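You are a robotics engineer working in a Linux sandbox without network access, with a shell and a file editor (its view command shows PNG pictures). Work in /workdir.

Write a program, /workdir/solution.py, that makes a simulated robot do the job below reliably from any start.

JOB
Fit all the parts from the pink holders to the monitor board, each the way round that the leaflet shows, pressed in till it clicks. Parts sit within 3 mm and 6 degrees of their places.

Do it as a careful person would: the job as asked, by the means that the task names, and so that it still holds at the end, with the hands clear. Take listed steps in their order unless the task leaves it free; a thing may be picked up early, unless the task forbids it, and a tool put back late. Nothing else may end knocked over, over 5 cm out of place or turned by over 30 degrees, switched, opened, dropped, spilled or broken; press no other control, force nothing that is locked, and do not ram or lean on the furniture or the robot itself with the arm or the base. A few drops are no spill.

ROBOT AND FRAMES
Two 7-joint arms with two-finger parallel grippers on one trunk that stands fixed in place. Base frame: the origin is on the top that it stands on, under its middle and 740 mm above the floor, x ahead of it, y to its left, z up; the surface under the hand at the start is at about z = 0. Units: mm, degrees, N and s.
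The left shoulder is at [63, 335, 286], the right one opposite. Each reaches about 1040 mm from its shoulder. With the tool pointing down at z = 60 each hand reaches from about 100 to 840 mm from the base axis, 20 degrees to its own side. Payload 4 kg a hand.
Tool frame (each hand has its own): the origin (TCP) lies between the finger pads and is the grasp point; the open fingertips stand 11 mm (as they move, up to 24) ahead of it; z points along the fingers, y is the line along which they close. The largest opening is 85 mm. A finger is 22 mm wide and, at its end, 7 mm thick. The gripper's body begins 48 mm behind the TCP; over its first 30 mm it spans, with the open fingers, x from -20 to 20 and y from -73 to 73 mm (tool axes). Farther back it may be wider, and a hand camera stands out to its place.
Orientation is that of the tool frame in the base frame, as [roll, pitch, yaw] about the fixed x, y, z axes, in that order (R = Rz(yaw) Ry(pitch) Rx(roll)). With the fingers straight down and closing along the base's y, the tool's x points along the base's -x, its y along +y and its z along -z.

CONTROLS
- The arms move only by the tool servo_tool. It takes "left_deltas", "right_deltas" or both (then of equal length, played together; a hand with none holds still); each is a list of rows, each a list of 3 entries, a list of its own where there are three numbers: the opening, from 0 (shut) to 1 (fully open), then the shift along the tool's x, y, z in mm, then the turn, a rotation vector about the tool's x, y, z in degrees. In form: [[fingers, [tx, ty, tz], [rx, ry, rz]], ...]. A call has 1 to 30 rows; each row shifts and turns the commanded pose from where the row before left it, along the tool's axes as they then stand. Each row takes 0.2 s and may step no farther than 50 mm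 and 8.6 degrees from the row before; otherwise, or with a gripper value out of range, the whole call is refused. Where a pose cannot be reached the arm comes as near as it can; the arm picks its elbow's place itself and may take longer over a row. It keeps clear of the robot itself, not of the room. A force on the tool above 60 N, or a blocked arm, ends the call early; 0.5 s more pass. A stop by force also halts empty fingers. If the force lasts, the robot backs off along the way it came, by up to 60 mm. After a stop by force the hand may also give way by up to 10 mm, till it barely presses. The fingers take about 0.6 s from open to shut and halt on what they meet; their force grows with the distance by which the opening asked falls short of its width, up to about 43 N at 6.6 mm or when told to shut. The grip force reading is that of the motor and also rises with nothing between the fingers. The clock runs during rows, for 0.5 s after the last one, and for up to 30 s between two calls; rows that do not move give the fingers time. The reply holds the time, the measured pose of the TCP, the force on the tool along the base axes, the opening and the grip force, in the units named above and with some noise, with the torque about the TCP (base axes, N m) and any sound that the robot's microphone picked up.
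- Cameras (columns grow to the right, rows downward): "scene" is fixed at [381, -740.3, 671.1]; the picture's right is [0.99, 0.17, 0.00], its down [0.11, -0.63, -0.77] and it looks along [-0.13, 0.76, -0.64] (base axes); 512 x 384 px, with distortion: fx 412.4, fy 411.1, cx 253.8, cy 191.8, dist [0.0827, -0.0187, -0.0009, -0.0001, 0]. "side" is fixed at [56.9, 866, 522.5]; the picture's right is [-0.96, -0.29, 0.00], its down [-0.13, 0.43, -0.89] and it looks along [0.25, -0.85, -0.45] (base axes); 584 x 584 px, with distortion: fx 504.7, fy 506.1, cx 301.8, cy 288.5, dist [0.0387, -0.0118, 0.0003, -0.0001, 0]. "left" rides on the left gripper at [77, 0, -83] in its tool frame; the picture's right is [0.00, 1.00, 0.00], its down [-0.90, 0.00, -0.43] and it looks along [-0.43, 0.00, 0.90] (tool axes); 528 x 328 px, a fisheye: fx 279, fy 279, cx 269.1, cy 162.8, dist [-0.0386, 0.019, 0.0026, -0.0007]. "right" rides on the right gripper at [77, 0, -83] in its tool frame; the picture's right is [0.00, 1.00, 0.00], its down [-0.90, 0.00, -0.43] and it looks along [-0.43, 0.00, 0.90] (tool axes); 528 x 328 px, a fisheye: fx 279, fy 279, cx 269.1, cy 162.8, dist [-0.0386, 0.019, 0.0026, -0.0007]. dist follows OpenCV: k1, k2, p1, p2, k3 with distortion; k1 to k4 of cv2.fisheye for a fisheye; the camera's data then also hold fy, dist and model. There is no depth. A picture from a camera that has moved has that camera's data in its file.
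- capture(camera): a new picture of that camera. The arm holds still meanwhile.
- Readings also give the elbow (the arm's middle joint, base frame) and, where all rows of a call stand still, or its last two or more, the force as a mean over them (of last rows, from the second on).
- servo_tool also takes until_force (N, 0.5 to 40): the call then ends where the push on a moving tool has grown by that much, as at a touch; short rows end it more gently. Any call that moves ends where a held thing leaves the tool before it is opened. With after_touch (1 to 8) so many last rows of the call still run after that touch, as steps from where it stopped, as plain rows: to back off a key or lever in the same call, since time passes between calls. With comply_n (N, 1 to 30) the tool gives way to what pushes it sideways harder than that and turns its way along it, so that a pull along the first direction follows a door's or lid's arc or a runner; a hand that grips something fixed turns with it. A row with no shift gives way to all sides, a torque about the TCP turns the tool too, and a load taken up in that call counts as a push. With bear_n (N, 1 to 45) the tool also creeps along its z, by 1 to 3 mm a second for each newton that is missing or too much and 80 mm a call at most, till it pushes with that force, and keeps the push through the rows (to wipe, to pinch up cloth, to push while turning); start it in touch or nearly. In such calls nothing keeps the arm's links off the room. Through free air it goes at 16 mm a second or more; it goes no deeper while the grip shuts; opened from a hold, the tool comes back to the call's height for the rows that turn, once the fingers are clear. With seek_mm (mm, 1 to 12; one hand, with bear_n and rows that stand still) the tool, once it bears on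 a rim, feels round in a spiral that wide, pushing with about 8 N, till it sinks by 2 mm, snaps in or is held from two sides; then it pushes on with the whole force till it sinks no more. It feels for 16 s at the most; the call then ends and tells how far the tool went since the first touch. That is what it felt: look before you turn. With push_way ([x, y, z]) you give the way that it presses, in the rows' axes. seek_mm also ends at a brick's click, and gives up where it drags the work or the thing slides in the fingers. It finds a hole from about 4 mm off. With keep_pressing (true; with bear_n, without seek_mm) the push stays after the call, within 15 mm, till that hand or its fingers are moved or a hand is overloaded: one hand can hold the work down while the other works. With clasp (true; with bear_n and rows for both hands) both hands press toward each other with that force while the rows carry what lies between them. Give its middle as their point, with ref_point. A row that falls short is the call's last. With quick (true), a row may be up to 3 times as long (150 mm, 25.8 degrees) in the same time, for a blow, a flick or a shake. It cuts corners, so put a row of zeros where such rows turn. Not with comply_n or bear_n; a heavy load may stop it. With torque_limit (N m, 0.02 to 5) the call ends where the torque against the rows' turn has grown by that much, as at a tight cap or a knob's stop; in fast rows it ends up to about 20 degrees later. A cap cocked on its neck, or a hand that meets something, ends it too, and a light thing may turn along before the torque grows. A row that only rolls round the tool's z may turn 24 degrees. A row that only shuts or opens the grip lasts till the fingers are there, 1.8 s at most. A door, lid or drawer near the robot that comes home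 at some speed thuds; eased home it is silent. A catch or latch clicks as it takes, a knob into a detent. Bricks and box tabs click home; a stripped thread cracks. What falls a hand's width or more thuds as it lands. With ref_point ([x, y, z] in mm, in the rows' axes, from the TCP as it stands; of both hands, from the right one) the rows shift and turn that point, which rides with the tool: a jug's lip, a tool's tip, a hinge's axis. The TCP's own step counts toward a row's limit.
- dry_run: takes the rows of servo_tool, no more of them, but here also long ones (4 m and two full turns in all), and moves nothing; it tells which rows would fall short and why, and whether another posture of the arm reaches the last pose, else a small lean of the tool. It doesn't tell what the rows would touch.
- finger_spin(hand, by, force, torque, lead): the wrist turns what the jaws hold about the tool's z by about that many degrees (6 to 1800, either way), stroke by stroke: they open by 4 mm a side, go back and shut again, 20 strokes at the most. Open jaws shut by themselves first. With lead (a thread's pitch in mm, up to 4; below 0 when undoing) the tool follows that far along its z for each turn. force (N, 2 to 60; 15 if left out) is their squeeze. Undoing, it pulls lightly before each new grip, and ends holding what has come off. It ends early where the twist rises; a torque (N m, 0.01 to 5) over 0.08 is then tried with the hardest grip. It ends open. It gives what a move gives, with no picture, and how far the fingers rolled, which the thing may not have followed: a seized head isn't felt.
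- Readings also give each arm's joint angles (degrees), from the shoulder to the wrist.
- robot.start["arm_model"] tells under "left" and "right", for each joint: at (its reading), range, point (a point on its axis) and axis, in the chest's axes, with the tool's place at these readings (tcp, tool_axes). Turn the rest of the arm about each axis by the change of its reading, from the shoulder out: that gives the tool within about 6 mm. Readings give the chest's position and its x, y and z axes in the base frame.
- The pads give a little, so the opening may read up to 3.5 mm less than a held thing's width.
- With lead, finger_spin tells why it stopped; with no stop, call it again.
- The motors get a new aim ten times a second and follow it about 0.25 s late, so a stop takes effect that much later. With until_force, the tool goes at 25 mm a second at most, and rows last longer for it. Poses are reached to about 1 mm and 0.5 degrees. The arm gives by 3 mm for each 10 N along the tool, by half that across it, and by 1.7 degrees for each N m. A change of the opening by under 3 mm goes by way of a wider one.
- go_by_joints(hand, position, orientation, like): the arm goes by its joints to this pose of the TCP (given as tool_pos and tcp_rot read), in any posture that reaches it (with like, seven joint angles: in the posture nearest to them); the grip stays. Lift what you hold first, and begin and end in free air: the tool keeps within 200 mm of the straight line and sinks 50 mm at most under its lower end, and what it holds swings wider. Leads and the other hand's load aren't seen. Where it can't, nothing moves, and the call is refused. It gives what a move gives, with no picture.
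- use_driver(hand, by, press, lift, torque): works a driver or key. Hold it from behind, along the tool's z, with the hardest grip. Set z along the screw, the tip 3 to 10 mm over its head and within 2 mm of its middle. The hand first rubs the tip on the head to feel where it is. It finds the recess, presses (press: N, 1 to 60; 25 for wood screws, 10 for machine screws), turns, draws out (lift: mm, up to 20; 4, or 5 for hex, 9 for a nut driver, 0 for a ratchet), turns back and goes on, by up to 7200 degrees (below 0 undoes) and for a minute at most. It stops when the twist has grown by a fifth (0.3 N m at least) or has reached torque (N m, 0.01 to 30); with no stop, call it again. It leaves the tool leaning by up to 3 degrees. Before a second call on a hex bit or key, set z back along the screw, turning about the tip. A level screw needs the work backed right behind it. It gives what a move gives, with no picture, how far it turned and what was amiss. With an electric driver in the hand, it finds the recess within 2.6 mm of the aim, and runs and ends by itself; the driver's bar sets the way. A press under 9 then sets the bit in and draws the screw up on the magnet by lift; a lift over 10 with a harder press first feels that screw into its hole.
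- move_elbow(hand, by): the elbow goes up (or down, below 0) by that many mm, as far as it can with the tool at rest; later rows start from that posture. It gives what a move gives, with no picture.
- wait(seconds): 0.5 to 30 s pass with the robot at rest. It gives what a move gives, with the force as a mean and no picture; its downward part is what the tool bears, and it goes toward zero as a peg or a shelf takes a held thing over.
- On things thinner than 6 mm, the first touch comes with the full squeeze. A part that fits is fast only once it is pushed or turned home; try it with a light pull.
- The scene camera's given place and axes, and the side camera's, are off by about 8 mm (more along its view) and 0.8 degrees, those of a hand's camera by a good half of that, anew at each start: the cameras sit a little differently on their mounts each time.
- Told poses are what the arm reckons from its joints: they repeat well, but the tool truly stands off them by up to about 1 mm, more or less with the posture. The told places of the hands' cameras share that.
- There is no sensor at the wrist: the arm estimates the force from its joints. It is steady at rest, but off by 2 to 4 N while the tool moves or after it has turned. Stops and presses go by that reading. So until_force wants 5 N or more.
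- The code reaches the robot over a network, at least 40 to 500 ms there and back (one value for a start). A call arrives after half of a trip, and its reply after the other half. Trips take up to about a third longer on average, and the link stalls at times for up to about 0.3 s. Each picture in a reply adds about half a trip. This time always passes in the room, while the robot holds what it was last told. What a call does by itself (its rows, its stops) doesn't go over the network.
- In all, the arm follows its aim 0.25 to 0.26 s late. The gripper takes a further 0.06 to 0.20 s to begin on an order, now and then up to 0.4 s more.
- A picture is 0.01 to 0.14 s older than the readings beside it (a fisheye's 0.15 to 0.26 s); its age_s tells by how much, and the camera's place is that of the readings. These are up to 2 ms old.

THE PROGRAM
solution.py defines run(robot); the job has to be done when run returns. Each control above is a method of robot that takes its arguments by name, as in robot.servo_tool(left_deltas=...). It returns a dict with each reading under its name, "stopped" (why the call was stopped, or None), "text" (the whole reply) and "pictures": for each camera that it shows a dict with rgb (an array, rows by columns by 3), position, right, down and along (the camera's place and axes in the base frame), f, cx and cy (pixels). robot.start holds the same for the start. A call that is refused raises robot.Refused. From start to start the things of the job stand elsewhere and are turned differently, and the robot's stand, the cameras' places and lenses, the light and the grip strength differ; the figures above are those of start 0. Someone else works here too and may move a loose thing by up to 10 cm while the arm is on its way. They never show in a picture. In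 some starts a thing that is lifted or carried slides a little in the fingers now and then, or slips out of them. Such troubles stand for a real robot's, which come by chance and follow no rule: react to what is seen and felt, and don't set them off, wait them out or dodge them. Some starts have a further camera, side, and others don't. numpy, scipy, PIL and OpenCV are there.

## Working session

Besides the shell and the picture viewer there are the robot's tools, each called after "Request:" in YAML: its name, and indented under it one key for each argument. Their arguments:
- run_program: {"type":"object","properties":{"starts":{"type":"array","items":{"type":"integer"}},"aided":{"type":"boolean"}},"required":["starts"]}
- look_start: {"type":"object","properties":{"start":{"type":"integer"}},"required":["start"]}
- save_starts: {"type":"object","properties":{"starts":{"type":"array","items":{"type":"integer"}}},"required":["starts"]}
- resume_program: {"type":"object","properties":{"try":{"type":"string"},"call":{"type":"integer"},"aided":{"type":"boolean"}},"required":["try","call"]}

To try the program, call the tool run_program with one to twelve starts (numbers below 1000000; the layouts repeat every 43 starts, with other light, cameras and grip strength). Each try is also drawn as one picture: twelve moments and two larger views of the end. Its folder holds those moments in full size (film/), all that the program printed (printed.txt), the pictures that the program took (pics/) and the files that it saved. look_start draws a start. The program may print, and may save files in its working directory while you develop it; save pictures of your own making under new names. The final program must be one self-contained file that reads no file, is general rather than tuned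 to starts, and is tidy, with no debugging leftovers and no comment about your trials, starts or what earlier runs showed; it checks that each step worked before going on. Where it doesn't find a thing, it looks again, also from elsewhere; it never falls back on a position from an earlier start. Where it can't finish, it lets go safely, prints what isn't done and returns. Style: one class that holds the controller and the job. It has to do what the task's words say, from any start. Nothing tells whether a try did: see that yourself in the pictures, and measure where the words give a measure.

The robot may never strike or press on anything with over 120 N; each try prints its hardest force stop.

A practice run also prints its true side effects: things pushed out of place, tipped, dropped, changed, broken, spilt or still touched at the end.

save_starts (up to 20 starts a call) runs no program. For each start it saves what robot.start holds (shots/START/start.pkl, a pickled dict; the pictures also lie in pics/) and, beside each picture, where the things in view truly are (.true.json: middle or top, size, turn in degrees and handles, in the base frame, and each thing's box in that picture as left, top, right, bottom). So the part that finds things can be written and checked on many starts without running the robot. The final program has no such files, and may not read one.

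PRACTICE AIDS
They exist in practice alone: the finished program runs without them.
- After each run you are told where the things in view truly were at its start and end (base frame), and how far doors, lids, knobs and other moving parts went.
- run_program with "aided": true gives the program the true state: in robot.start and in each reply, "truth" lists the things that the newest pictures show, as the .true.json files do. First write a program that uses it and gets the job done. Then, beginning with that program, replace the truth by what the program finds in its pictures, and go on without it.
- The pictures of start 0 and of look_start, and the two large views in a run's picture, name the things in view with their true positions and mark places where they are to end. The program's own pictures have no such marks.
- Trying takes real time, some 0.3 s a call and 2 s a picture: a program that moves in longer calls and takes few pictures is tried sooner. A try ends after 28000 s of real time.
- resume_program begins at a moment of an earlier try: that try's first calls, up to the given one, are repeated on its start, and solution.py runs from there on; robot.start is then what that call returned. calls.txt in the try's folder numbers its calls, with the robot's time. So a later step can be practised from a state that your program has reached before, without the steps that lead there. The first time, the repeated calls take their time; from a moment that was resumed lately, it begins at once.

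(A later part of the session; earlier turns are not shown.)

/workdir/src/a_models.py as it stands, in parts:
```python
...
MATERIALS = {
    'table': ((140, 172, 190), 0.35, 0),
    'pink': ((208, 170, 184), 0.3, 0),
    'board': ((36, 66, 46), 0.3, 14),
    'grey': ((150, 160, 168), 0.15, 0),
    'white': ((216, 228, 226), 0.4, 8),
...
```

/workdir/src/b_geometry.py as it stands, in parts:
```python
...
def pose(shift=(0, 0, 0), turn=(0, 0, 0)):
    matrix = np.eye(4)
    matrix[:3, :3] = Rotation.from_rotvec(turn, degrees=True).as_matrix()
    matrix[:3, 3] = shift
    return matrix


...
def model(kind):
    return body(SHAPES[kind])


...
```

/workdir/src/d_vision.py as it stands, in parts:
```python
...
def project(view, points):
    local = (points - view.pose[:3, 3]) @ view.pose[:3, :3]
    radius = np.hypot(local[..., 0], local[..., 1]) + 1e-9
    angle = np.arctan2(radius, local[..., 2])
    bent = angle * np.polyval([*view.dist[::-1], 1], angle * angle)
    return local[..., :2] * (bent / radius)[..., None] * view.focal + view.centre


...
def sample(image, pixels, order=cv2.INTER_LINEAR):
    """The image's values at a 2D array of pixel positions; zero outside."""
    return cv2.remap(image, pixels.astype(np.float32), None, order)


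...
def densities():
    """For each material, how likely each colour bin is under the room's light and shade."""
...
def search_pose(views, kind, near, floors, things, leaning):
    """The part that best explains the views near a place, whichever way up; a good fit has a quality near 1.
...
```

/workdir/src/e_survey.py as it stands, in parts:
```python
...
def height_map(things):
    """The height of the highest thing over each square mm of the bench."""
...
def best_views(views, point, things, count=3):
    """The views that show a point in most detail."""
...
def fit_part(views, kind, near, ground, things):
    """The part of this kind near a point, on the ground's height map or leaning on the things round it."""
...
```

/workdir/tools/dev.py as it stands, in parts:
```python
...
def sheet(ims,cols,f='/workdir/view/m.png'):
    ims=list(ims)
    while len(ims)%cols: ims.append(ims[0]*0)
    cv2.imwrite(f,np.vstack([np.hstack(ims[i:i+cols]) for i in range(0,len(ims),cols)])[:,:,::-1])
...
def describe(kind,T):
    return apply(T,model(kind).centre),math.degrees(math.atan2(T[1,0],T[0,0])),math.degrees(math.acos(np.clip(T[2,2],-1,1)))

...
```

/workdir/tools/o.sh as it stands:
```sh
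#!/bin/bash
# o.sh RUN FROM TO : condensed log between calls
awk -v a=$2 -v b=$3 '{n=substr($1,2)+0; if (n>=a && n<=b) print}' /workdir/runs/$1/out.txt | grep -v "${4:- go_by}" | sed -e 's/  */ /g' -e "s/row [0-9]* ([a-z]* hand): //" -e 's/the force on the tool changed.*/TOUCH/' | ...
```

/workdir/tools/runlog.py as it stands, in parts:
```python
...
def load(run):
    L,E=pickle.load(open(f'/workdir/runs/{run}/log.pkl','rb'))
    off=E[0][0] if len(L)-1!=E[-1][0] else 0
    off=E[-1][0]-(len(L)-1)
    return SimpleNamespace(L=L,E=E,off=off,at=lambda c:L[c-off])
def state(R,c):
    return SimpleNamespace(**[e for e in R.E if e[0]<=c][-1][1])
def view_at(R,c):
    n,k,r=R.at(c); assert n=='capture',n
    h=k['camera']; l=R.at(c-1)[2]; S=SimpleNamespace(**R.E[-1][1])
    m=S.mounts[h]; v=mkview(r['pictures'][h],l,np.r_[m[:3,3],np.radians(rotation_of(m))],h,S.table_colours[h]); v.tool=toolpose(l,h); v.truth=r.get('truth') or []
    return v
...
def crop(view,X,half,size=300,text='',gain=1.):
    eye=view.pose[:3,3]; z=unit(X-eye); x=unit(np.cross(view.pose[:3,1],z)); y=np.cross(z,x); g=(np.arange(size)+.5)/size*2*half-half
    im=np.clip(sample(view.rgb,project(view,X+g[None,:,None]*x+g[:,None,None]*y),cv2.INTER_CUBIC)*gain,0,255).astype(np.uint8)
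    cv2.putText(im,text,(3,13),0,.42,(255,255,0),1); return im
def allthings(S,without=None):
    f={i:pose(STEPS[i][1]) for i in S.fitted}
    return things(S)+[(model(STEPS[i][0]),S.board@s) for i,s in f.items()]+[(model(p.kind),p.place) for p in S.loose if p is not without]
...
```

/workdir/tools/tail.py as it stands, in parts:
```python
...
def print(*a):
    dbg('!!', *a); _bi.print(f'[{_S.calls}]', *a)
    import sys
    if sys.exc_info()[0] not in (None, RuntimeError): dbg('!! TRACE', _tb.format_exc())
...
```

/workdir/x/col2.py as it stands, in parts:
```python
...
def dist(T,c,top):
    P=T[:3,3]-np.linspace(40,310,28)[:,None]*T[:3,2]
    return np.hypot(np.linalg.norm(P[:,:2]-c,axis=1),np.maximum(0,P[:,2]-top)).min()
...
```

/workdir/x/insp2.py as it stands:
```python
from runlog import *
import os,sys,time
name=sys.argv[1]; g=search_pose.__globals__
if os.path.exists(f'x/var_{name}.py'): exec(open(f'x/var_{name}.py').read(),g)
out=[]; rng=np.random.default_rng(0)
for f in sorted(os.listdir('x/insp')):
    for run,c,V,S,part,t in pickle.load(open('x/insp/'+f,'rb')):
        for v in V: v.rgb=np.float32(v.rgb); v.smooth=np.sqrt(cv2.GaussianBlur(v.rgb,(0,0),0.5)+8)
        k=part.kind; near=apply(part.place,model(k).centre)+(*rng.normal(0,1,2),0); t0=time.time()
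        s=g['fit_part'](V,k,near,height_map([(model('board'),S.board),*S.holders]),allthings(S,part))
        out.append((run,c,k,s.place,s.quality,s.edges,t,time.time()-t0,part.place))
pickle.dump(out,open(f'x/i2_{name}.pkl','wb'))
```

```bash
cd /workdir && grep -E "red fuse" runs/028_start51/out.txt | awk -F'[][]' '$2>726 && $2<900' | sed -e 's/  */ /g' | cut -c1-150; cat > x/v3.py <<'EOF'
from runlog import *
R=load('028_start51'); X=np.array([337.,-86,10]); ims=[]
cs=[c for c in range(718,870) if R.at(c)[0]=='capture']
for c in cs:
    v=view_at(R,c); p=project(v,X)
    if (p>10).all() and p[0]<518 and p[1]<318 and math.dist(v.pose[:3,3],X)<420: ims.append(crop(v,X,35,220,f'{c} {math.dist(v.pose[:3,3],X):.0f}'))
print([t for t in v.truth if 'red blade' in t['name']])
sheet(ims[:18],6)
EOF
tools/py x/v3.py
```

```text
[727] fit_part red fuse q 0.63 e 0.63 [336.8 -87.1 9.5] yaw 20.5 tilt 180 | err [-0.2 -1.1 -0.5] yaw 21.0 tilt 180 0.2s
[727] fit_part red fuse q 0.38 e 0.32 [ 338.3 -257. 9.3] yaw 158.1 tilt 90 | err [ 1.3 -171. -0.7] yaw 21.0 tilt 180 0.2s
[727] fit_part red fuse q 0.45 e 0.39 [ 398.7 -268.7 9.5] yaw -94.0 tilt 180 | err [ 61.7 -182.7 -0.5] yaw 21.0 tilt 180 0.2s
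[727] fit_part red fuse q 0.40 e 0.38 [355.9 -38.6 27.1] yaw -89.5 tilt 180 | err [18.9 47.4 17.1] yaw 21.0 tilt 180 0.8s
[727] fit_part red fuse q 0.37 e 0.35 [354.2 -38.6 25.1] yaw 99.5 tilt 180 | err [17.2 47.4 15.1] yaw 21.0 tilt 180 0.5s
[727] spot_part red fuse q 0.63 e 0.63 [336.8 -87.1 9.5] yaw 20.5 tilt 180 | err [-0.2 -1.1 -0.5] yaw 21.0 tilt 180 2.1s
[727] !! red fuse: it is not where it was
[727] ===== 10 red fuse real 1436 s
[758] fit_part red fuse q 0.37 e 0.48 [336.9 -85.5 9.5] yaw -155.5 tilt 180 | err [-0.1 0.5 -0.5] yaw 21.0 tilt 180 0.3s
[758] fit_part red fuse q 0.10 e 0.00 [ 751.3 -355.5 2. ] yaw 83.9 tilt 90 | err [ 414.3 -269.5 -8. ] yaw 21.0 tilt 180 0.2s
[758] fit_part red fuse q 0.07 e 0.00 [ 758. -201.6 2. ] yaw -98.3 tilt 90 | err [ 421. -115.6 -8. ] yaw 21.0 tilt 180 0.2s
[758] fit_part red fuse q 0.26 e 0.20 [744.7 460.1 9.6] yaw 23.1 tilt 75 | err [407.7 546.1 -0.4] yaw 21.0 tilt 180 0.1s
[758] fit_part red fuse q 0.07 e 0.00 [ 761.4 -239.8 2. ] yaw 83.0 tilt 90 | err [ 424.4 -153.8 -8. ] yaw 21.0 tilt 180 0.2s
[758] spot_part red fuse none 2.1s
[758] track red fuse q 0.38 e 0.41 [357.1 -37.7 25.5] yaw -90.0 tilt 0 | err [20.1 48.3 15.5] yaw 21.0 tilt 180 moved [ 0.3 1.6 -1.6] [0.1 0. 0. ] 0.1
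[758] !! red fuse: it is not in sight
[758] ===== 10 red fuse real 1483 s
[790] fit_part red fuse q 0.31 e 0.45 [336.5 -85. 9.5] yaw 25.9 tilt 180 | err [-0.5 1. -0.5] yaw 21.0 tilt 180 0.6s
[790] fit_part red fuse q 0.23 e 0.21 [362.9 486.5 9.2] yaw 94.5 tilt 90 | err [ 25.9 572.5 -0.8] yaw 21.0 tilt 180 0.2s
[790] fit_part red fuse q 0.21 e 0.16 [747.4 440. 9.6] yaw 34.6 tilt 75 | err [410.4 526. -0.4] yaw 21.0 tilt 180 0.1s
[790] fit_part red fuse q 0.09 e 0.00 [ 751.3 -248.9 2. ] yaw 82.3 tilt 90 | err [ 414.3 -162.9 -8. ] yaw 21.0 tilt 180 0.2s
[790] fit_part red fuse q 0.21 e 0.15 [747.8 438.5 9.6] yaw -155.0 tilt 75 | err [410.8 524.5 -0.4] yaw 21.0 tilt 180 0.1s
[790] spot_part red fuse none 2.2s
[790] track red fuse q 0.35 e 0.35 [355.6 -39.4 26. ] yaw -91.2 tilt 1 | err [18.6 46.6 16. ] yaw 21.0 tilt 180 moved [-0.4 -0.1 -1.1] [ 0.4 -0.3 -1.1
[790] !! red fuse: it is not in sight
[790] ===== 10 red fuse real 1525 s
[822] fit_part red fuse q 0.49 e 0.54 [337.1 -85.3 9.5] yaw -157.0 tilt 180 | err [ 0.1 0.7 -0.5] yaw 21.0 tilt 180 0.3s
[822] fit_part red fuse q 0.45 e 0.34 [747.5 454.3 2. ] yaw -90.2 tilt 90 | err [410.5 540.3 -8. ] yaw 21.0 tilt 180 0.1s
[822] fit_part red fuse q 0.07 e 0.00 [ 757.3 -385.1 2. ] yaw 60.1 tilt 90 | err [ 420.3 -299.1 -8. ] yaw 21.0 tilt 180 0.2s
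[822] fit_part red fuse q 0.07 e 0.00 [ 763.3 -201. 2. ] yaw 71.3 tilt 90 | err [ 426.3 -115. -8. ] yaw 21.0 tilt 180 0.3s
[822] fit_part red fuse q 0.09 e 0.03 [ 748. -270.8 9.6] yaw 169.1 tilt 75 | err [ 411. -184.8 -0.4] yaw 21.0 tilt 180 0.2s
[822] spot_part red fuse none 2.0s
[822] track red fuse q 0.36 e 0.38 [355.8 -39.6 23.1] yaw -90.7 tilt 0 | err [18.8 46.4 13.1] yaw 21.0 tilt 180 moved [ 0. 0.3 -4. ] [ 0.3 -0.2 -0.7] 
[822] !! red fuse: it is not in sight
[822] ===== 10 red fuse real 1569 s
[855] fit_part red fuse q 0.38 e 0.49 [337.3 -87.1 9.3] yaw 112.5 tilt 90 | err [ 0.3 -1.1 -0.7] yaw 21.0 tilt 180 0.3s
[855] fit_part red fuse q 0.06 e 0.00 [751.6 461.4 9.5] yaw -89.9 tilt 0 | err [414.6 547.4 -0.5] yaw 21.0 tilt 180 0.3s
[855] fit_part red fuse q 0.07 e 0.00 [757.1 416.5 2. ] yaw 98.0 tilt 90 | err [420.1 502.5 -8. ] yaw 21.0 tilt 180 0.3s
[855] fit_part red fuse q 0.53 e 0.48 [304.2 101.3 24.9] yaw -35.0 tilt 90 | err [-32.8 187.3 14.9] yaw 21.0 tilt 180 0.6s
[855] fit_part red fuse q 0.18 e 0.08 [ 745.4 -248.8 2. ] yaw -117.8 tilt 90 | err [ 408.4 -162.8 -8. ] yaw 21.0 tilt 180 0.2s
[855] spot_part red fuse q 0.53 e 0.48 [304.2 101.3 24.9] yaw -35.0 tilt 90 | err [-32.8 187.3 14.9] yaw 21.0 tilt 180 3.0s
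[864] fit_part red fuse q 0.06 e 0.29 [301.5 103.2 24.8] yaw 29.0 tilt 90 | err [-35.5 189.2 14.8] yaw 21.0 tilt 180 0.6s
[864] !! red fuse: it is not where it was
[864] ===== 10 red fuse real 1628 s
[897] fit_part red fuse q 0.41 e 0.53 [336.8 -85. 9.5] yaw 21.4 tilt 180 | err [-0.2 1. -0.5] yaw 21.0 tilt 180 0.6s
[897] fit_part red fuse q 0.16 e 0.33 [399.7 481.6 9.3] yaw -109.4 tilt 90 | err [ 62.7 567.6 -0.7] yaw 21.0 tilt 180 0.4s
[897] fit_part red fuse q 0.15 e 0.34 [440.1 470.9 9.6] yaw -26.2 tilt 75 | err [103.1 556.9 -0.4] yaw 21.0 tilt 180 0.4s
[897] fit_part red fuse q 0.24 e 0.20 [746.8 448.2 2. ] yaw -96.8 tilt 90 | err [409.8 534.2 -8. ] yaw 21.0 tilt 180 0.2s
[897] fit_part red fuse q 0.23 e 0.14 [ 750. -195.6 2. ] yaw 74.8 tilt 90 | err [ 413. -109.6 -8. ] yaw 21.0 tilt 180 0.1s
[897] spot_part red fuse none 2.9s
[897] track red fuse q 0.35 e 0.36 [356.3 -38.8 24.1] yaw -89.4 tilt 1 | err [19.3 47.2 14.1] yaw 21.0 tilt 180 moved [-0.8 0.9 -3. ] [ 0.4 -0.7 0.6] 
[897] !! red fuse: it is not in sight
[897] ===== 10 red fuse real 1668 s
[{'name': 'red blade fuse', 'centre': [337.0, -86.0, 10.0], 'size': [19.0, 5.0, 19.0], 'yaw': 21.0, 'tilt': 180, 'foot_top_z': [0.0, 19.0]}]
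```

View /workdir/view/m.png

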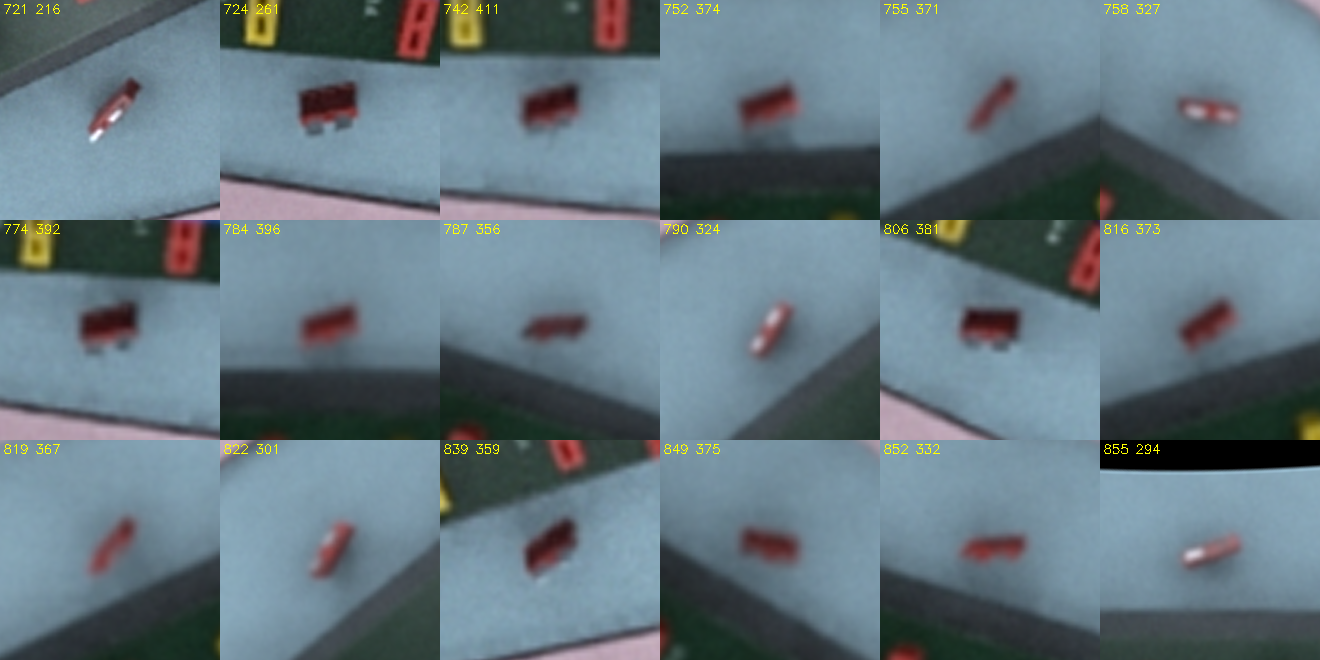

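```bash
cd /workdir && tools/py x/insp.py; cat > x/var_dark.py <<'EOF'
for m in ('red','yellow','orange','blue'):
    c,d,g_=MATERIALS[m]; MATERIALS[m]=(c,0.15,g_)
densities.cache_clear()
EOF
cat > x/v4.py <<'EOF'
from runlog import *
g=search_pose.__globals__
R=load('028_start51'); X=np.array([337.,-86,10]); S=state(R,727)
T=allthings(S); T=[t for t in T if t[0] is not model('red fuse')]; ground=height_map([(model('board'),S.board),*S.holders])
sets=[[view_at(R,c) for c in range(a,b+1) if R.at(c)[0]=='capture'] for a,b in ((718,727),(728,758),(759,790),(791,822),(823,855),(865,897))]
v=sets[0][1]; print([sample(v.rgb,project(v,np.array([[[337.,-86,z]]])))[0,0].round() for z in (2,5,8,11)])
for dark in (0.35,0.25,0.15,0.1):
    c,d,gl=MATERIALS['red']; MATERIALS['red']=(c,dark,gl); densities.cache_clear()
    out=[]
    for V in sets:
        s=fit_part(best_views(V,X,T),'red fuse',X,ground,T); out.append('%.2f/%.2f t%.0f'%(s.quality,s.edges,describe('red fuse',s.place)[2]))
    print(dark,out)
EOF
tools/py x/v4.py; (nohup tools/py x/insp2.py dark > x/l1.txt 2>&1 &); for a in "39 405 440" "65 248 302" "62 251 283"; do set -- $a; tools/o.sh 028_start$1 $2 $3 | grep -E "clock|choose|servo . t|TOUCH" | grep -v "op 8[45]" | cut -c1-150 | sed 's/\[[-0-9., ]*\] $//'; echo; done
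```

```text
[array([60., 30., 31.], dtype=float32), array([53., 21., 24.], dtype=float32), array([55., 21., 24.], dtype=float32), array([95., 42., 42.], dtype=float32)]
0.35 ['0.62/0.63 t180', '0.36/0.48 t180', '0.29/0.47 t90', '0.47/0.52 t180', '0.39/0.47 t180', '0.40/0.53 t180']
0.25 ['0.70/0.63 t180', '0.40/0.48 t180', '0.34/0.44 t180', '0.52/0.53 t180', '0.41/0.47 t180', '0.44/0.53 t180']
0.15 ['0.75/0.63 t180', '0.42/0.48 t180', '0.37/0.44 t180', '0.54/0.52 t180', '0.44/0.47 t180', '0.47/0.53 t180']
0.1 ['0.75/0.62 t180', '0.43/0.48 t180', '0.38/0.44 t180', '0.55/0.53 t180', '0.44/0.48 t180', '0.48/0.53 t180']
[405] fit_part clock q 0.85 e 0.64 [ 313. -145.1 11.9] yaw -17.1 tilt 44 | err [-1. 0.9 -0.1] yaw -17.0 tilt 44 1.1s
[405] choose_grip direct True right cost 3.0 w 34 lean 0.0 tilts 44 0 open 48.0 tip [-0. -0. 8.2] to [395.9 -34.1 17.6] 0.3s
[408] servo r t 907.8 [179.9, -600.0, 320.0] F [0.3, 0.5, -0.6] op 47.9 0.1 
[411] track clock q 1.12 e 0.67 [ 312.5 -145.3 11.9] yaw -16.6 tilt 44 | err [-1.5 0.7 -0.1] yaw -17.0 tilt 44 moved [-0.4 -0.2 -0.2] [-0. -0.4 0.4] 0
[414] servo r t 922.8 [316.8, -129.3, 29.6] F [-0.2, 2.7, 1.0] op 30.0 0.1 
[415] servo r t 924.6 [316.6, -129.5, 29.4] F [-0.8, 2.3, -1.7] op 47.9 0.1 
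[415] !! clock: the fingers missed it
[415] ===== 5 clock real 922 s
[416] servo r t 928.0 [317.0, -129.9, 89.3] F [-0.7, 0.0, -2.1] op 48.4 0.0 
[427] fit_part clock q 0.73 e 0.61 [ 312.1 -147.3 12. ] yaw -16.9 tilt 44 | err [0.1 0.7 0. ] yaw -17.0 tilt 44 1.8s
[427] choose_grip direct True left cost 3.1 w 34 lean 0.0 tilts 44 0 open 48.0 tip [-0. -0. 8.2] to [395.9 -34.1 17.6] 0.3s
[429] servo l t 950.0 [180.2, 600.0, 320.7] F [-1.6, -1.1, 0.8] op 47.9 0.0 
[433] track clock q 1.15 e 0.65 [ 312.1 -146.8 12. ] yaw -17.1 tilt 44 | err [0.1 1.2 0. ] yaw -17.0 tilt 44 moved [-0.1 0.3 0.3] [-0. 0.1 -0.1] 0.2s
[436] servo l t 970.1 [317.6, -131.2, 30.2] F [0.4, 0.7, 1.5] op 29.7 0.1 
[437] servo l t 972.4 [317.3, -130.8, 28.4] F [-0.6, 0.3, -1.3] op 47.6 0.1 
[437] !! clock: the fingers missed it
[437] ===== 5 clock real 949 s
[438] servo l t 975.7 [317.2, -130.7, 90.6] F [-0.2, 1.4, -2.5] op 47.6 0.1 

[248] fit_part clock q 1.26 e 0.77 [205.1 38.1 8.3] yaw 26.1 tilt 29 | err [-0.9 -0.9 0.3] yaw 26.0 tilt 29 0.8s
[248] choose_grip direct True right cost 2.6 w 34 lean 0.0 tilts 29 0 open 48.0 tip [0. 0. 8.2] to [396.3 -36.1 17.6] 0.3s
[250] servo r t 544.3 [179.8, -600.0, 320.2] F [0.6, 0.0, -0.3] op 48.1 0.0 
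[254] track clock q 1.44 e 0.77 [206.5 39.6 8.3] yaw 26.3 tilt 29 | err [0.5 0.6 0.3] yaw 26.0 tilt 29 moved [2. 0.6 0.4] [-0. -0.1 0.2] 0.1s
[257] servo r t 562.9 [201.2, 50.2, 30.6] F [0.1, 0.3, 3.1] op 30.0 0.2 
[258] servo r t 564.7 [201.1, 49.7, 29.0] F [0.4, -0.9, -1.4] op 48.1 0.1 
[258] !! clock: the fingers missed it
[258] ===== 5 clock real 625 s
[259] servo r t 568.2 [201.1, 49.8, 91.9] F [0.4, -0.6, -0.8] op 48.1 0.1 
[269] fit_part clock q 1.22 e 0.76 [206.8 38.5 8.3] yaw 26.4 tilt 29 | err [-0.2 0.5 0.3] yaw 26.0 tilt 29 0.9s
[269] choose_grip direct True right cost 4.7 w 34 lean 0.0 tilts 29 0 open 48.0 tip [-0. -0. 8.2] to [396.3 -36.1 17.6] 0.4s
[270] servo r t 586.6 [275.7, -49.6, 94.1] F [-1.2, -1.0, -0.4] op 48.1 0.1 
[274] track clock q 1.36 e 0.79 [206.9 38.3 8.3] yaw 26.4 tilt 29 | err [-0.1 0.3 0.3] yaw 26.0 tilt 29 moved [ 0. -0.2 -0.1] [-0. -0. 0.] 0.1s
[277] servo r t 609.6 [202.7, 48.8, 28.6] F [0.8, 0.0, -0.8] op 34.0 10.3 
[278] servo r t 612.2 [202.6, 49.2, 96.5] F [0.4, 0.9, -1.6] op 34.0 10.5 
[279] !! clock: it slipped out of the fingers
[279] ===== 5 clock real 661 s
[289] fit_part clock q 1.16 e 0.69 [336.2 -9.8 24.7] yaw -112.5 tilt 3 | err [0.2 0.2 0.7] yaw -113.0 tilt 2 3.3s
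[289] spot_part clock q 1.16 e 0.69 [336.2 -9.8 24.7] yaw -112.5 tilt 3 | err [0.2 0.2 0.7] yaw -113.0 tilt 2 3.7s
[289] choose_grip direct True left cost 2.7 w 34 lean 7.5 tilts 5 8 open 48.0 tip [0. 3.7 9.6] to [397.1 -34.7 17.6] 0.8s
[291] servo l t 643.2 [179.8, 599.7, 320.3] F [0.5, -0.2, -1.0] op 48.1 0.1 
[295] track clock q 1.27 e 0.70 [335.3 -10.9 24.7] yaw -112.6 tilt 3 | err [-0.7 -0.9 0.7] yaw -113.0 tilt 2 moved [ 1.3 -0.4 -0. ] [ 0. 0. -0.1] 0.1s
[298] servo l t 657.6 [337.1, -12.4, 51.0] F [1.0, 0.0, 1.7] op 30.0 0.1 
[299] servo l t 659.5 [336.9, -11.6, 49.6] F [1.0, -0.7, -2.1] op 48.1 0.1 
[299] !! clock: the fingers missed it
[299] ===== 5 clock real 691 s
[300] servo l t 662.2 [337.0, -11.3, 89.5] F [0.5, -1.7, -1.2] op 48.1 0.0 

[252] fit_part clock q 1.18 e 0.75 [186. 85.8 8.3] yaw 33.7 tilt 29 | err [-1. -0.2 0.3] yaw 34.0 tilt 29 1.9s
[252] choose_grip direct True right cost 2.7 w 34 lean 0.0 tilts 29 0 open 48.0 tip [0. 0. 8.2] to [396.7 -84.9 17.6] 0.4s
[253] servo r t 619.6 [300.0, 75.5, 94.9] F [0.7, -3.9, -2.7] op 48.3 0.1 
[257] track clock q 1.46 e 0.80 [185.9 86.1 8.3] yaw 33.7 tilt 29 | err [-1.1 0.1 0.3] yaw 34.0 tilt 29 moved [0.1 0.3 0.2] [-0. 0. -0.] 0.1s
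[260] servo r t 633.4 [178.9, 96.4, 30.5] F [-1.0, -0.3, 1.7] op 30.4 0.4 
[261] servo r t 635.5 [178.8, 95.2, 29.5] F [-0.5, 0.0, 0.3] op 48.3 0.3 
[261] !! clock: the fingers missed it
[261] ===== 5 clock real 666 s
[262] servo r t 639.2 [179.0, 95.5, 90.8] F [-1.2, 0.9, -1.3] op 48.3 0.1 
[272] fit_part clock q 1.07 e 0.70 [191.1 88.2 8.3] yaw 36.4 tilt 29 | err [-0.9 0.2 0.3] yaw 36.0 tilt 29 3.1s
[272] choose_grip direct True right cost 4.7 w 34 lean 0.0 tilts 29 0 open 48.0 tip [-0. -0. 8.2] to [396.7 -84.9 17.6] 0.8s
[273] servo r t 659.6 [195.3, -26.7, 94.5] F [0.8, -1.3, -1.2] op 48.3 0.1 
[277] track clock q 1.30 e 0.74 [191.5 88.3 8.3] yaw 36.4 tilt 29 | err [-0.5 0.3 0.3] yaw 36.0 tilt 29 moved [ 0.3 -0.2 -0.1] [-0. -0. 0.] 0.1s
[280] servo r t 677.6 [184.4, 98.1, 31.1] F [-0.8, 0.4, 2.3] op 30.4 0.0 
[281] servo r t 679.9 [184.4, 97.2, 28.9] F [0.8, -0.5, -1.8] op 48.3 0.1 
[281] !! clock: the fingers missed it
[281] ===== 5 clock real 695 s
[282] servo r t 683.6 [184.5, 97.6, 91.8] F [0.1, 0.5, -1.5] op 48.3 0.1 
```

```bash
cd /workdir && ls x/*.pkl | tail -20 && ps aux | grep python | head
```

```text
x/h3_0.004_0.15.pkl
x/h3_0.01_0.0.pkl
x/h3_0.01_0.15.pkl
x/h3_0.02_0.15.pkl
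x/h3_0.0_0.0.pkl
x/h3_0.0_0.15.pkl
x/held.pkl
x/i2_B.pkl
x/i2_base.pkl
x/pins.pkl
x/pins4.pkl
x/seat_022_start29.pkl
x/seat_022_start5.pkl
agent     9582  0.0  0.0   4320  2700 ?        S    09:21   0:00 grep python
```

```bash
cd /workdir && wc -l src/*.py && cat src/a_models.py
```

```text
   129 src/a_models.py
   142 src/b_geometry.py
    97 src/c_hand.py
   375 src/d_vision.py
   202 src/e_survey.py
   375 src/f_plan.py
   655 src/g_job.py
  1975 total
"""Fits the fourteen parts to the monitor board, in the leaflet's order and the way round it shows.

The hand cameras are calibrated on the board's sockets. Each part is found by its colours, its pose is
fitted with a solid model, and one grip is planned that suits both where it lies and where it goes.
Lengths are in mm and angles in degrees; a pose is a 4 x 4 matrix.
"""
import heapq
import itertools
import math
from functools import lru_cache
from types import SimpleNamespace

import cv2
import numpy as np
from scipy import ndimage
from scipy.optimize import least_squares
from scipy.spatial import ConvexHull
from scipy.spatial.transform import Rotation

# Material: colour in full light, darkest shade as a share of it, gloss.
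MATERIALS = {
    'table': ((140, 172, 190), 0.35, 0),
    'pink': ((208, 170, 184), 0.3, 0),
    'board': ((36, 66, 46), 0.3, 14),
    'grey': ((150, 160, 168), 0.15, 0),
    'white': ((216, 228, 226), 0.4, 8),
    'silver': ((205, 224, 233), 0.35, 8),
    'black': ((42, 46, 50), 0.15, 10),
    'red': ((195, 45, 42), 0.35, 18),
    'yellow': ((230, 200, 24), 0.35, 15),
    'orange': ((223, 122, 50), 0.35, 12),
    'green': ((62, 162, 86), 0.3, 12),
    'teal': ((16, 72, 54), 0.3, 15),
    'blue': ((42, 95, 210), 0.35, 15),
    'purple': ((72, 38, 120), 0.35, 15),
    'copper': ((225, 135, 80), 0.3, 25),
    'gold': ((215, 190, 95), 0.4, 25),
}
NAMES = list(MATERIALS)
TABLE, PINK, BOARD, WHITE, SILVER = (NAMES.index(name) for name in ('table', 'pink', 'board', 'white', 'silver'))


def box(material, x, y, width, depth, bottom, top):
    return material, (x - width / 2, y - depth / 2, bottom), (x + width / 2, y + depth / 2, top), False


def disc(material, x, y, radius, bottom, top):
    return material, (x - radius, y - radius, bottom), (x + radius, y + radius, top), True


def headers(*pins):
    """The black pin blocks under a module, each given by its middle and its length."""
    return [solid for x, length in pins
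            for solid in (box('black', x, 0, length, 5, 0, 7), box('black', x, 0, length + 3, 8, 7, 9))]


def fuse(colour):
    return [box(colour, 0, 0, 18.5, 4, 7, 19)] + [box('silver', x, 0, 5.4, 0.8, 0, 7) for x in (-4.7, 4.7)]


def plug(colour, poles):
    places = (np.arange(poles) - (poles - 1) / 2) * 5
    return ([box(colour, 0, 0, poles * 5 + 2.8, 12, 7.4, 22.3), box(colour, 0, 0, poles * 5 - 1.5, 6, 0, 7.4)]
            + [disc('silver', x, 0, 1.7, 22.3, 22.5) for x in places]
            + [box('black', x, y, 2.8, 0.1, 9.7, 13.5) for x in places for y in (-6.05, 6.05)])


# A part's origin lies between the tips of its pins; seated, its axes are the board's.
SHAPES = {
    'card': [box('white', 0, 0, 33.6, 7.6, 27.6, 36.3), box('board', 0, 0, 33, 1.6, 7.2, 27.6),
             box('red', -11.1, 0, 7.7, 7.4, 36.3, 36.5), box('gold', -6, 0, 15, 1.4, 0, 7.2),
             box('gold', 10.5, 0, 7, 1.4, 0, 7.2)],
    'display': [box('teal', 0, 0, 79.6, 35.6, 9.1, 10.7), box('black', 0, -1.4, 70.6, 24.6, 10.7, 18.6),
                box('blue', 0, -1.4, 64.2, 16.2, 18.6, 18.7), box('yellow', 30, 14.6, 9.8, 5.1, 10.7, 15.6),
                *headers((-26.5, 13), (29, 8))],
    'controller': [box('purple', 0, 0, 51.7, 27.5, 9, 10.6), box('silver', -20, 8.4, 10.5, 7.7, 10.6, 17.6),
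                   box('black', 0, 0, 8.4, 7.8, 10.6, 12), box('white', 19.7, -9, 5, 5.4, 10.6, 14.2),
                   *headers((-12.5, 13), (15, 8))],
    'knob': [disc('silver', 0, 0, 9.8, 0, 16.4), disc('black', 0, 0, 3.2, -0.1, 0)],
    'buzzer': [disc('black', 0, 0, 11.2, 7.4, 20.5), disc('white', 0, 0, 5.3, 20.5, 20.6),
               disc('black', 0, 0, 1.4, 20.6, 20.7),
               box('silver', -6.4, 0, 1.9, 1.9, 0, 7.4), box('silver', 6.4, 0, 1.9, 1.9, 0, 7.4)],
    'clock': [box('red', 0, 0, 33.5, 37.5, 9, 10.7), disc('black', 0, 7.8, 10.5, 10.7, 14.3),
              disc('silver', 0, 7.8, 9.9, 14.3, 16.2), box('black', 0, -11, 9.6, 7.4, 10.7, 12),
              *headers((-7, 10), (10, 5))],
    'relay': [box('blue', 0, 0, 22.5, 15.1, 7.6, 32.4), box('white', -8.1, 0, 4.4, 13.4, 32.4, 32.6),
              box('copper', -6.1, 0, 1.3, 6.3, 0, 7.6), box('copper', 4.9, 0, 6.2, 1.3, 0, 7.6)],
    'red fuse': fuse('red'),
    'yellow fuse': fuse('yellow'),
    'orange plug': plug('orange', 2),
    'green plug': plug('green', 4),
    'board': [box('grey', 0, 0, 244, 164, 0, 4), box('board', 0, 0, 230, 150, 14, 15.6),
              box('silver', 6, 44, 14, 14, 15.6, 24.6), disc('silver', 6, 44, 3, 24.6, 37)]
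    + [box(*socket, 15.6, 24.6) for socket in (
        ('grey', -60.3, 44, 71, 10), ('grey', 46, 44, 21.1, 8), ('grey', 89.2, 42, 29.7, 10),
        ('grey', -72.25, -4, 43, 10), ('grey', 4.25, 6, 32.4, 6.5), ('grey', 4.25, -22, 32.4, 6.5),
        ('grey', 4.25, -50, 32.4, 6.5), ('grey', 54.7, 0, 19.6, 11.1), ('grey', 54.7, -42, 19.6, 11.1),
        ('red', 93, 0, 21, 7.45), ('yellow', 93, -42, 21, 7.45), ('green', -88, -50, 23.7, 11.4),
        ('orange', -48, -50, 13.6, 11.4))],
    'wide holder': [box('pink', 0, 0, 152, 256, 0, 5)] + [box('pink', *socket, 5, 14) for socket in (
        (0, 95, 75, 14), (-24, 30, 46, 14), (50, 30, 17, 15), (-40, -30, 36, 10), (40, -30, 23, 15),
        (-38, -94, 24, 11), (40, -94, 24, 11))],
    'short holder': [box('pink', 0, 0, 152, 256, 0, 5)] + [box('pink', *socket, 5, 14) for socket in (
        (-40, 90, 33, 14), (40, 90, 36, 10), (-40, 28, 23, 15), (40, 28, 36, 10), (-40, -30, 24, 11),
        (40, -30, 27, 15))],
    'sheet': [box('white', 0, 148.5, 420, 297, -1, 0)],
    # The rest is room to keep out of, margins included.
    'unseen': [box('white', 970, 0, 1000, 2000, 0, 280), box('white', 0, 0, 2000, 2000, 0, 150)],
    'leaflet': [box('white', 0, 146, 436, 322, -200, 7)],
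    'stand': [disc('grey', 0, 0, 68, 0, 115), disc('grey', -15, 0, 50, 0, 300), disc('grey', -15, 0, 40, 0, 2000),
              disc('grey', 60, 332, 55, 0, 400), disc('grey', 60, -332, 55, 0, 400)],
    'bench': [box('white', 0, 440, 2000, 110, 0, 2000), box('white', 720, 120, 560, 540, 0, 52),
              box('white', 750, 275, 500, 220, 0, 275)],
}
# The leaflet's order, with each part's seat in the board's frame.
STEPS = [('card', (3.9, 6.1, 17.6)), ('card', (3.9, -21.9, 17.6)), ('card', (3.9, -49.9, 17.6)),
         ('display', (-60, 44, 17.6)), ('controller', (-71.7, -3.7, 17.6)),
         ('clock', (90, 42, 17.6)), ('buzzer', (46, 44, 17.6)), ('knob', (6, 44, 25.4)),
         ('relay', (54.5, 0, 17.6)), ('relay', (54.5, -42, 17.6)),
         ('red fuse', (93, 0, 17.6)), ('yellow fuse', (93, -42, 17.6)),
         ('orange plug', (-48, -50, 17.6)), ('green plug', (-88.4, -50, 17.6))]
KINDS = [kind for kind, _ in STEPS]
LEAFLET_SLOPE = 63
ROUND = 'knob', 'buzzer'
EITHER_WAY = 'buzzer', 'red fuse', 'yellow fuse', 'orange plug', 'green plug'
FLAT = 'display', 'controller', 'clock'
TOP_HEAVY = 'card', 'red fuse', 'yellow fuse'
PIN_LENGTH = 7
SOCKET_TOPS = np.float32([14, 24.6])
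```

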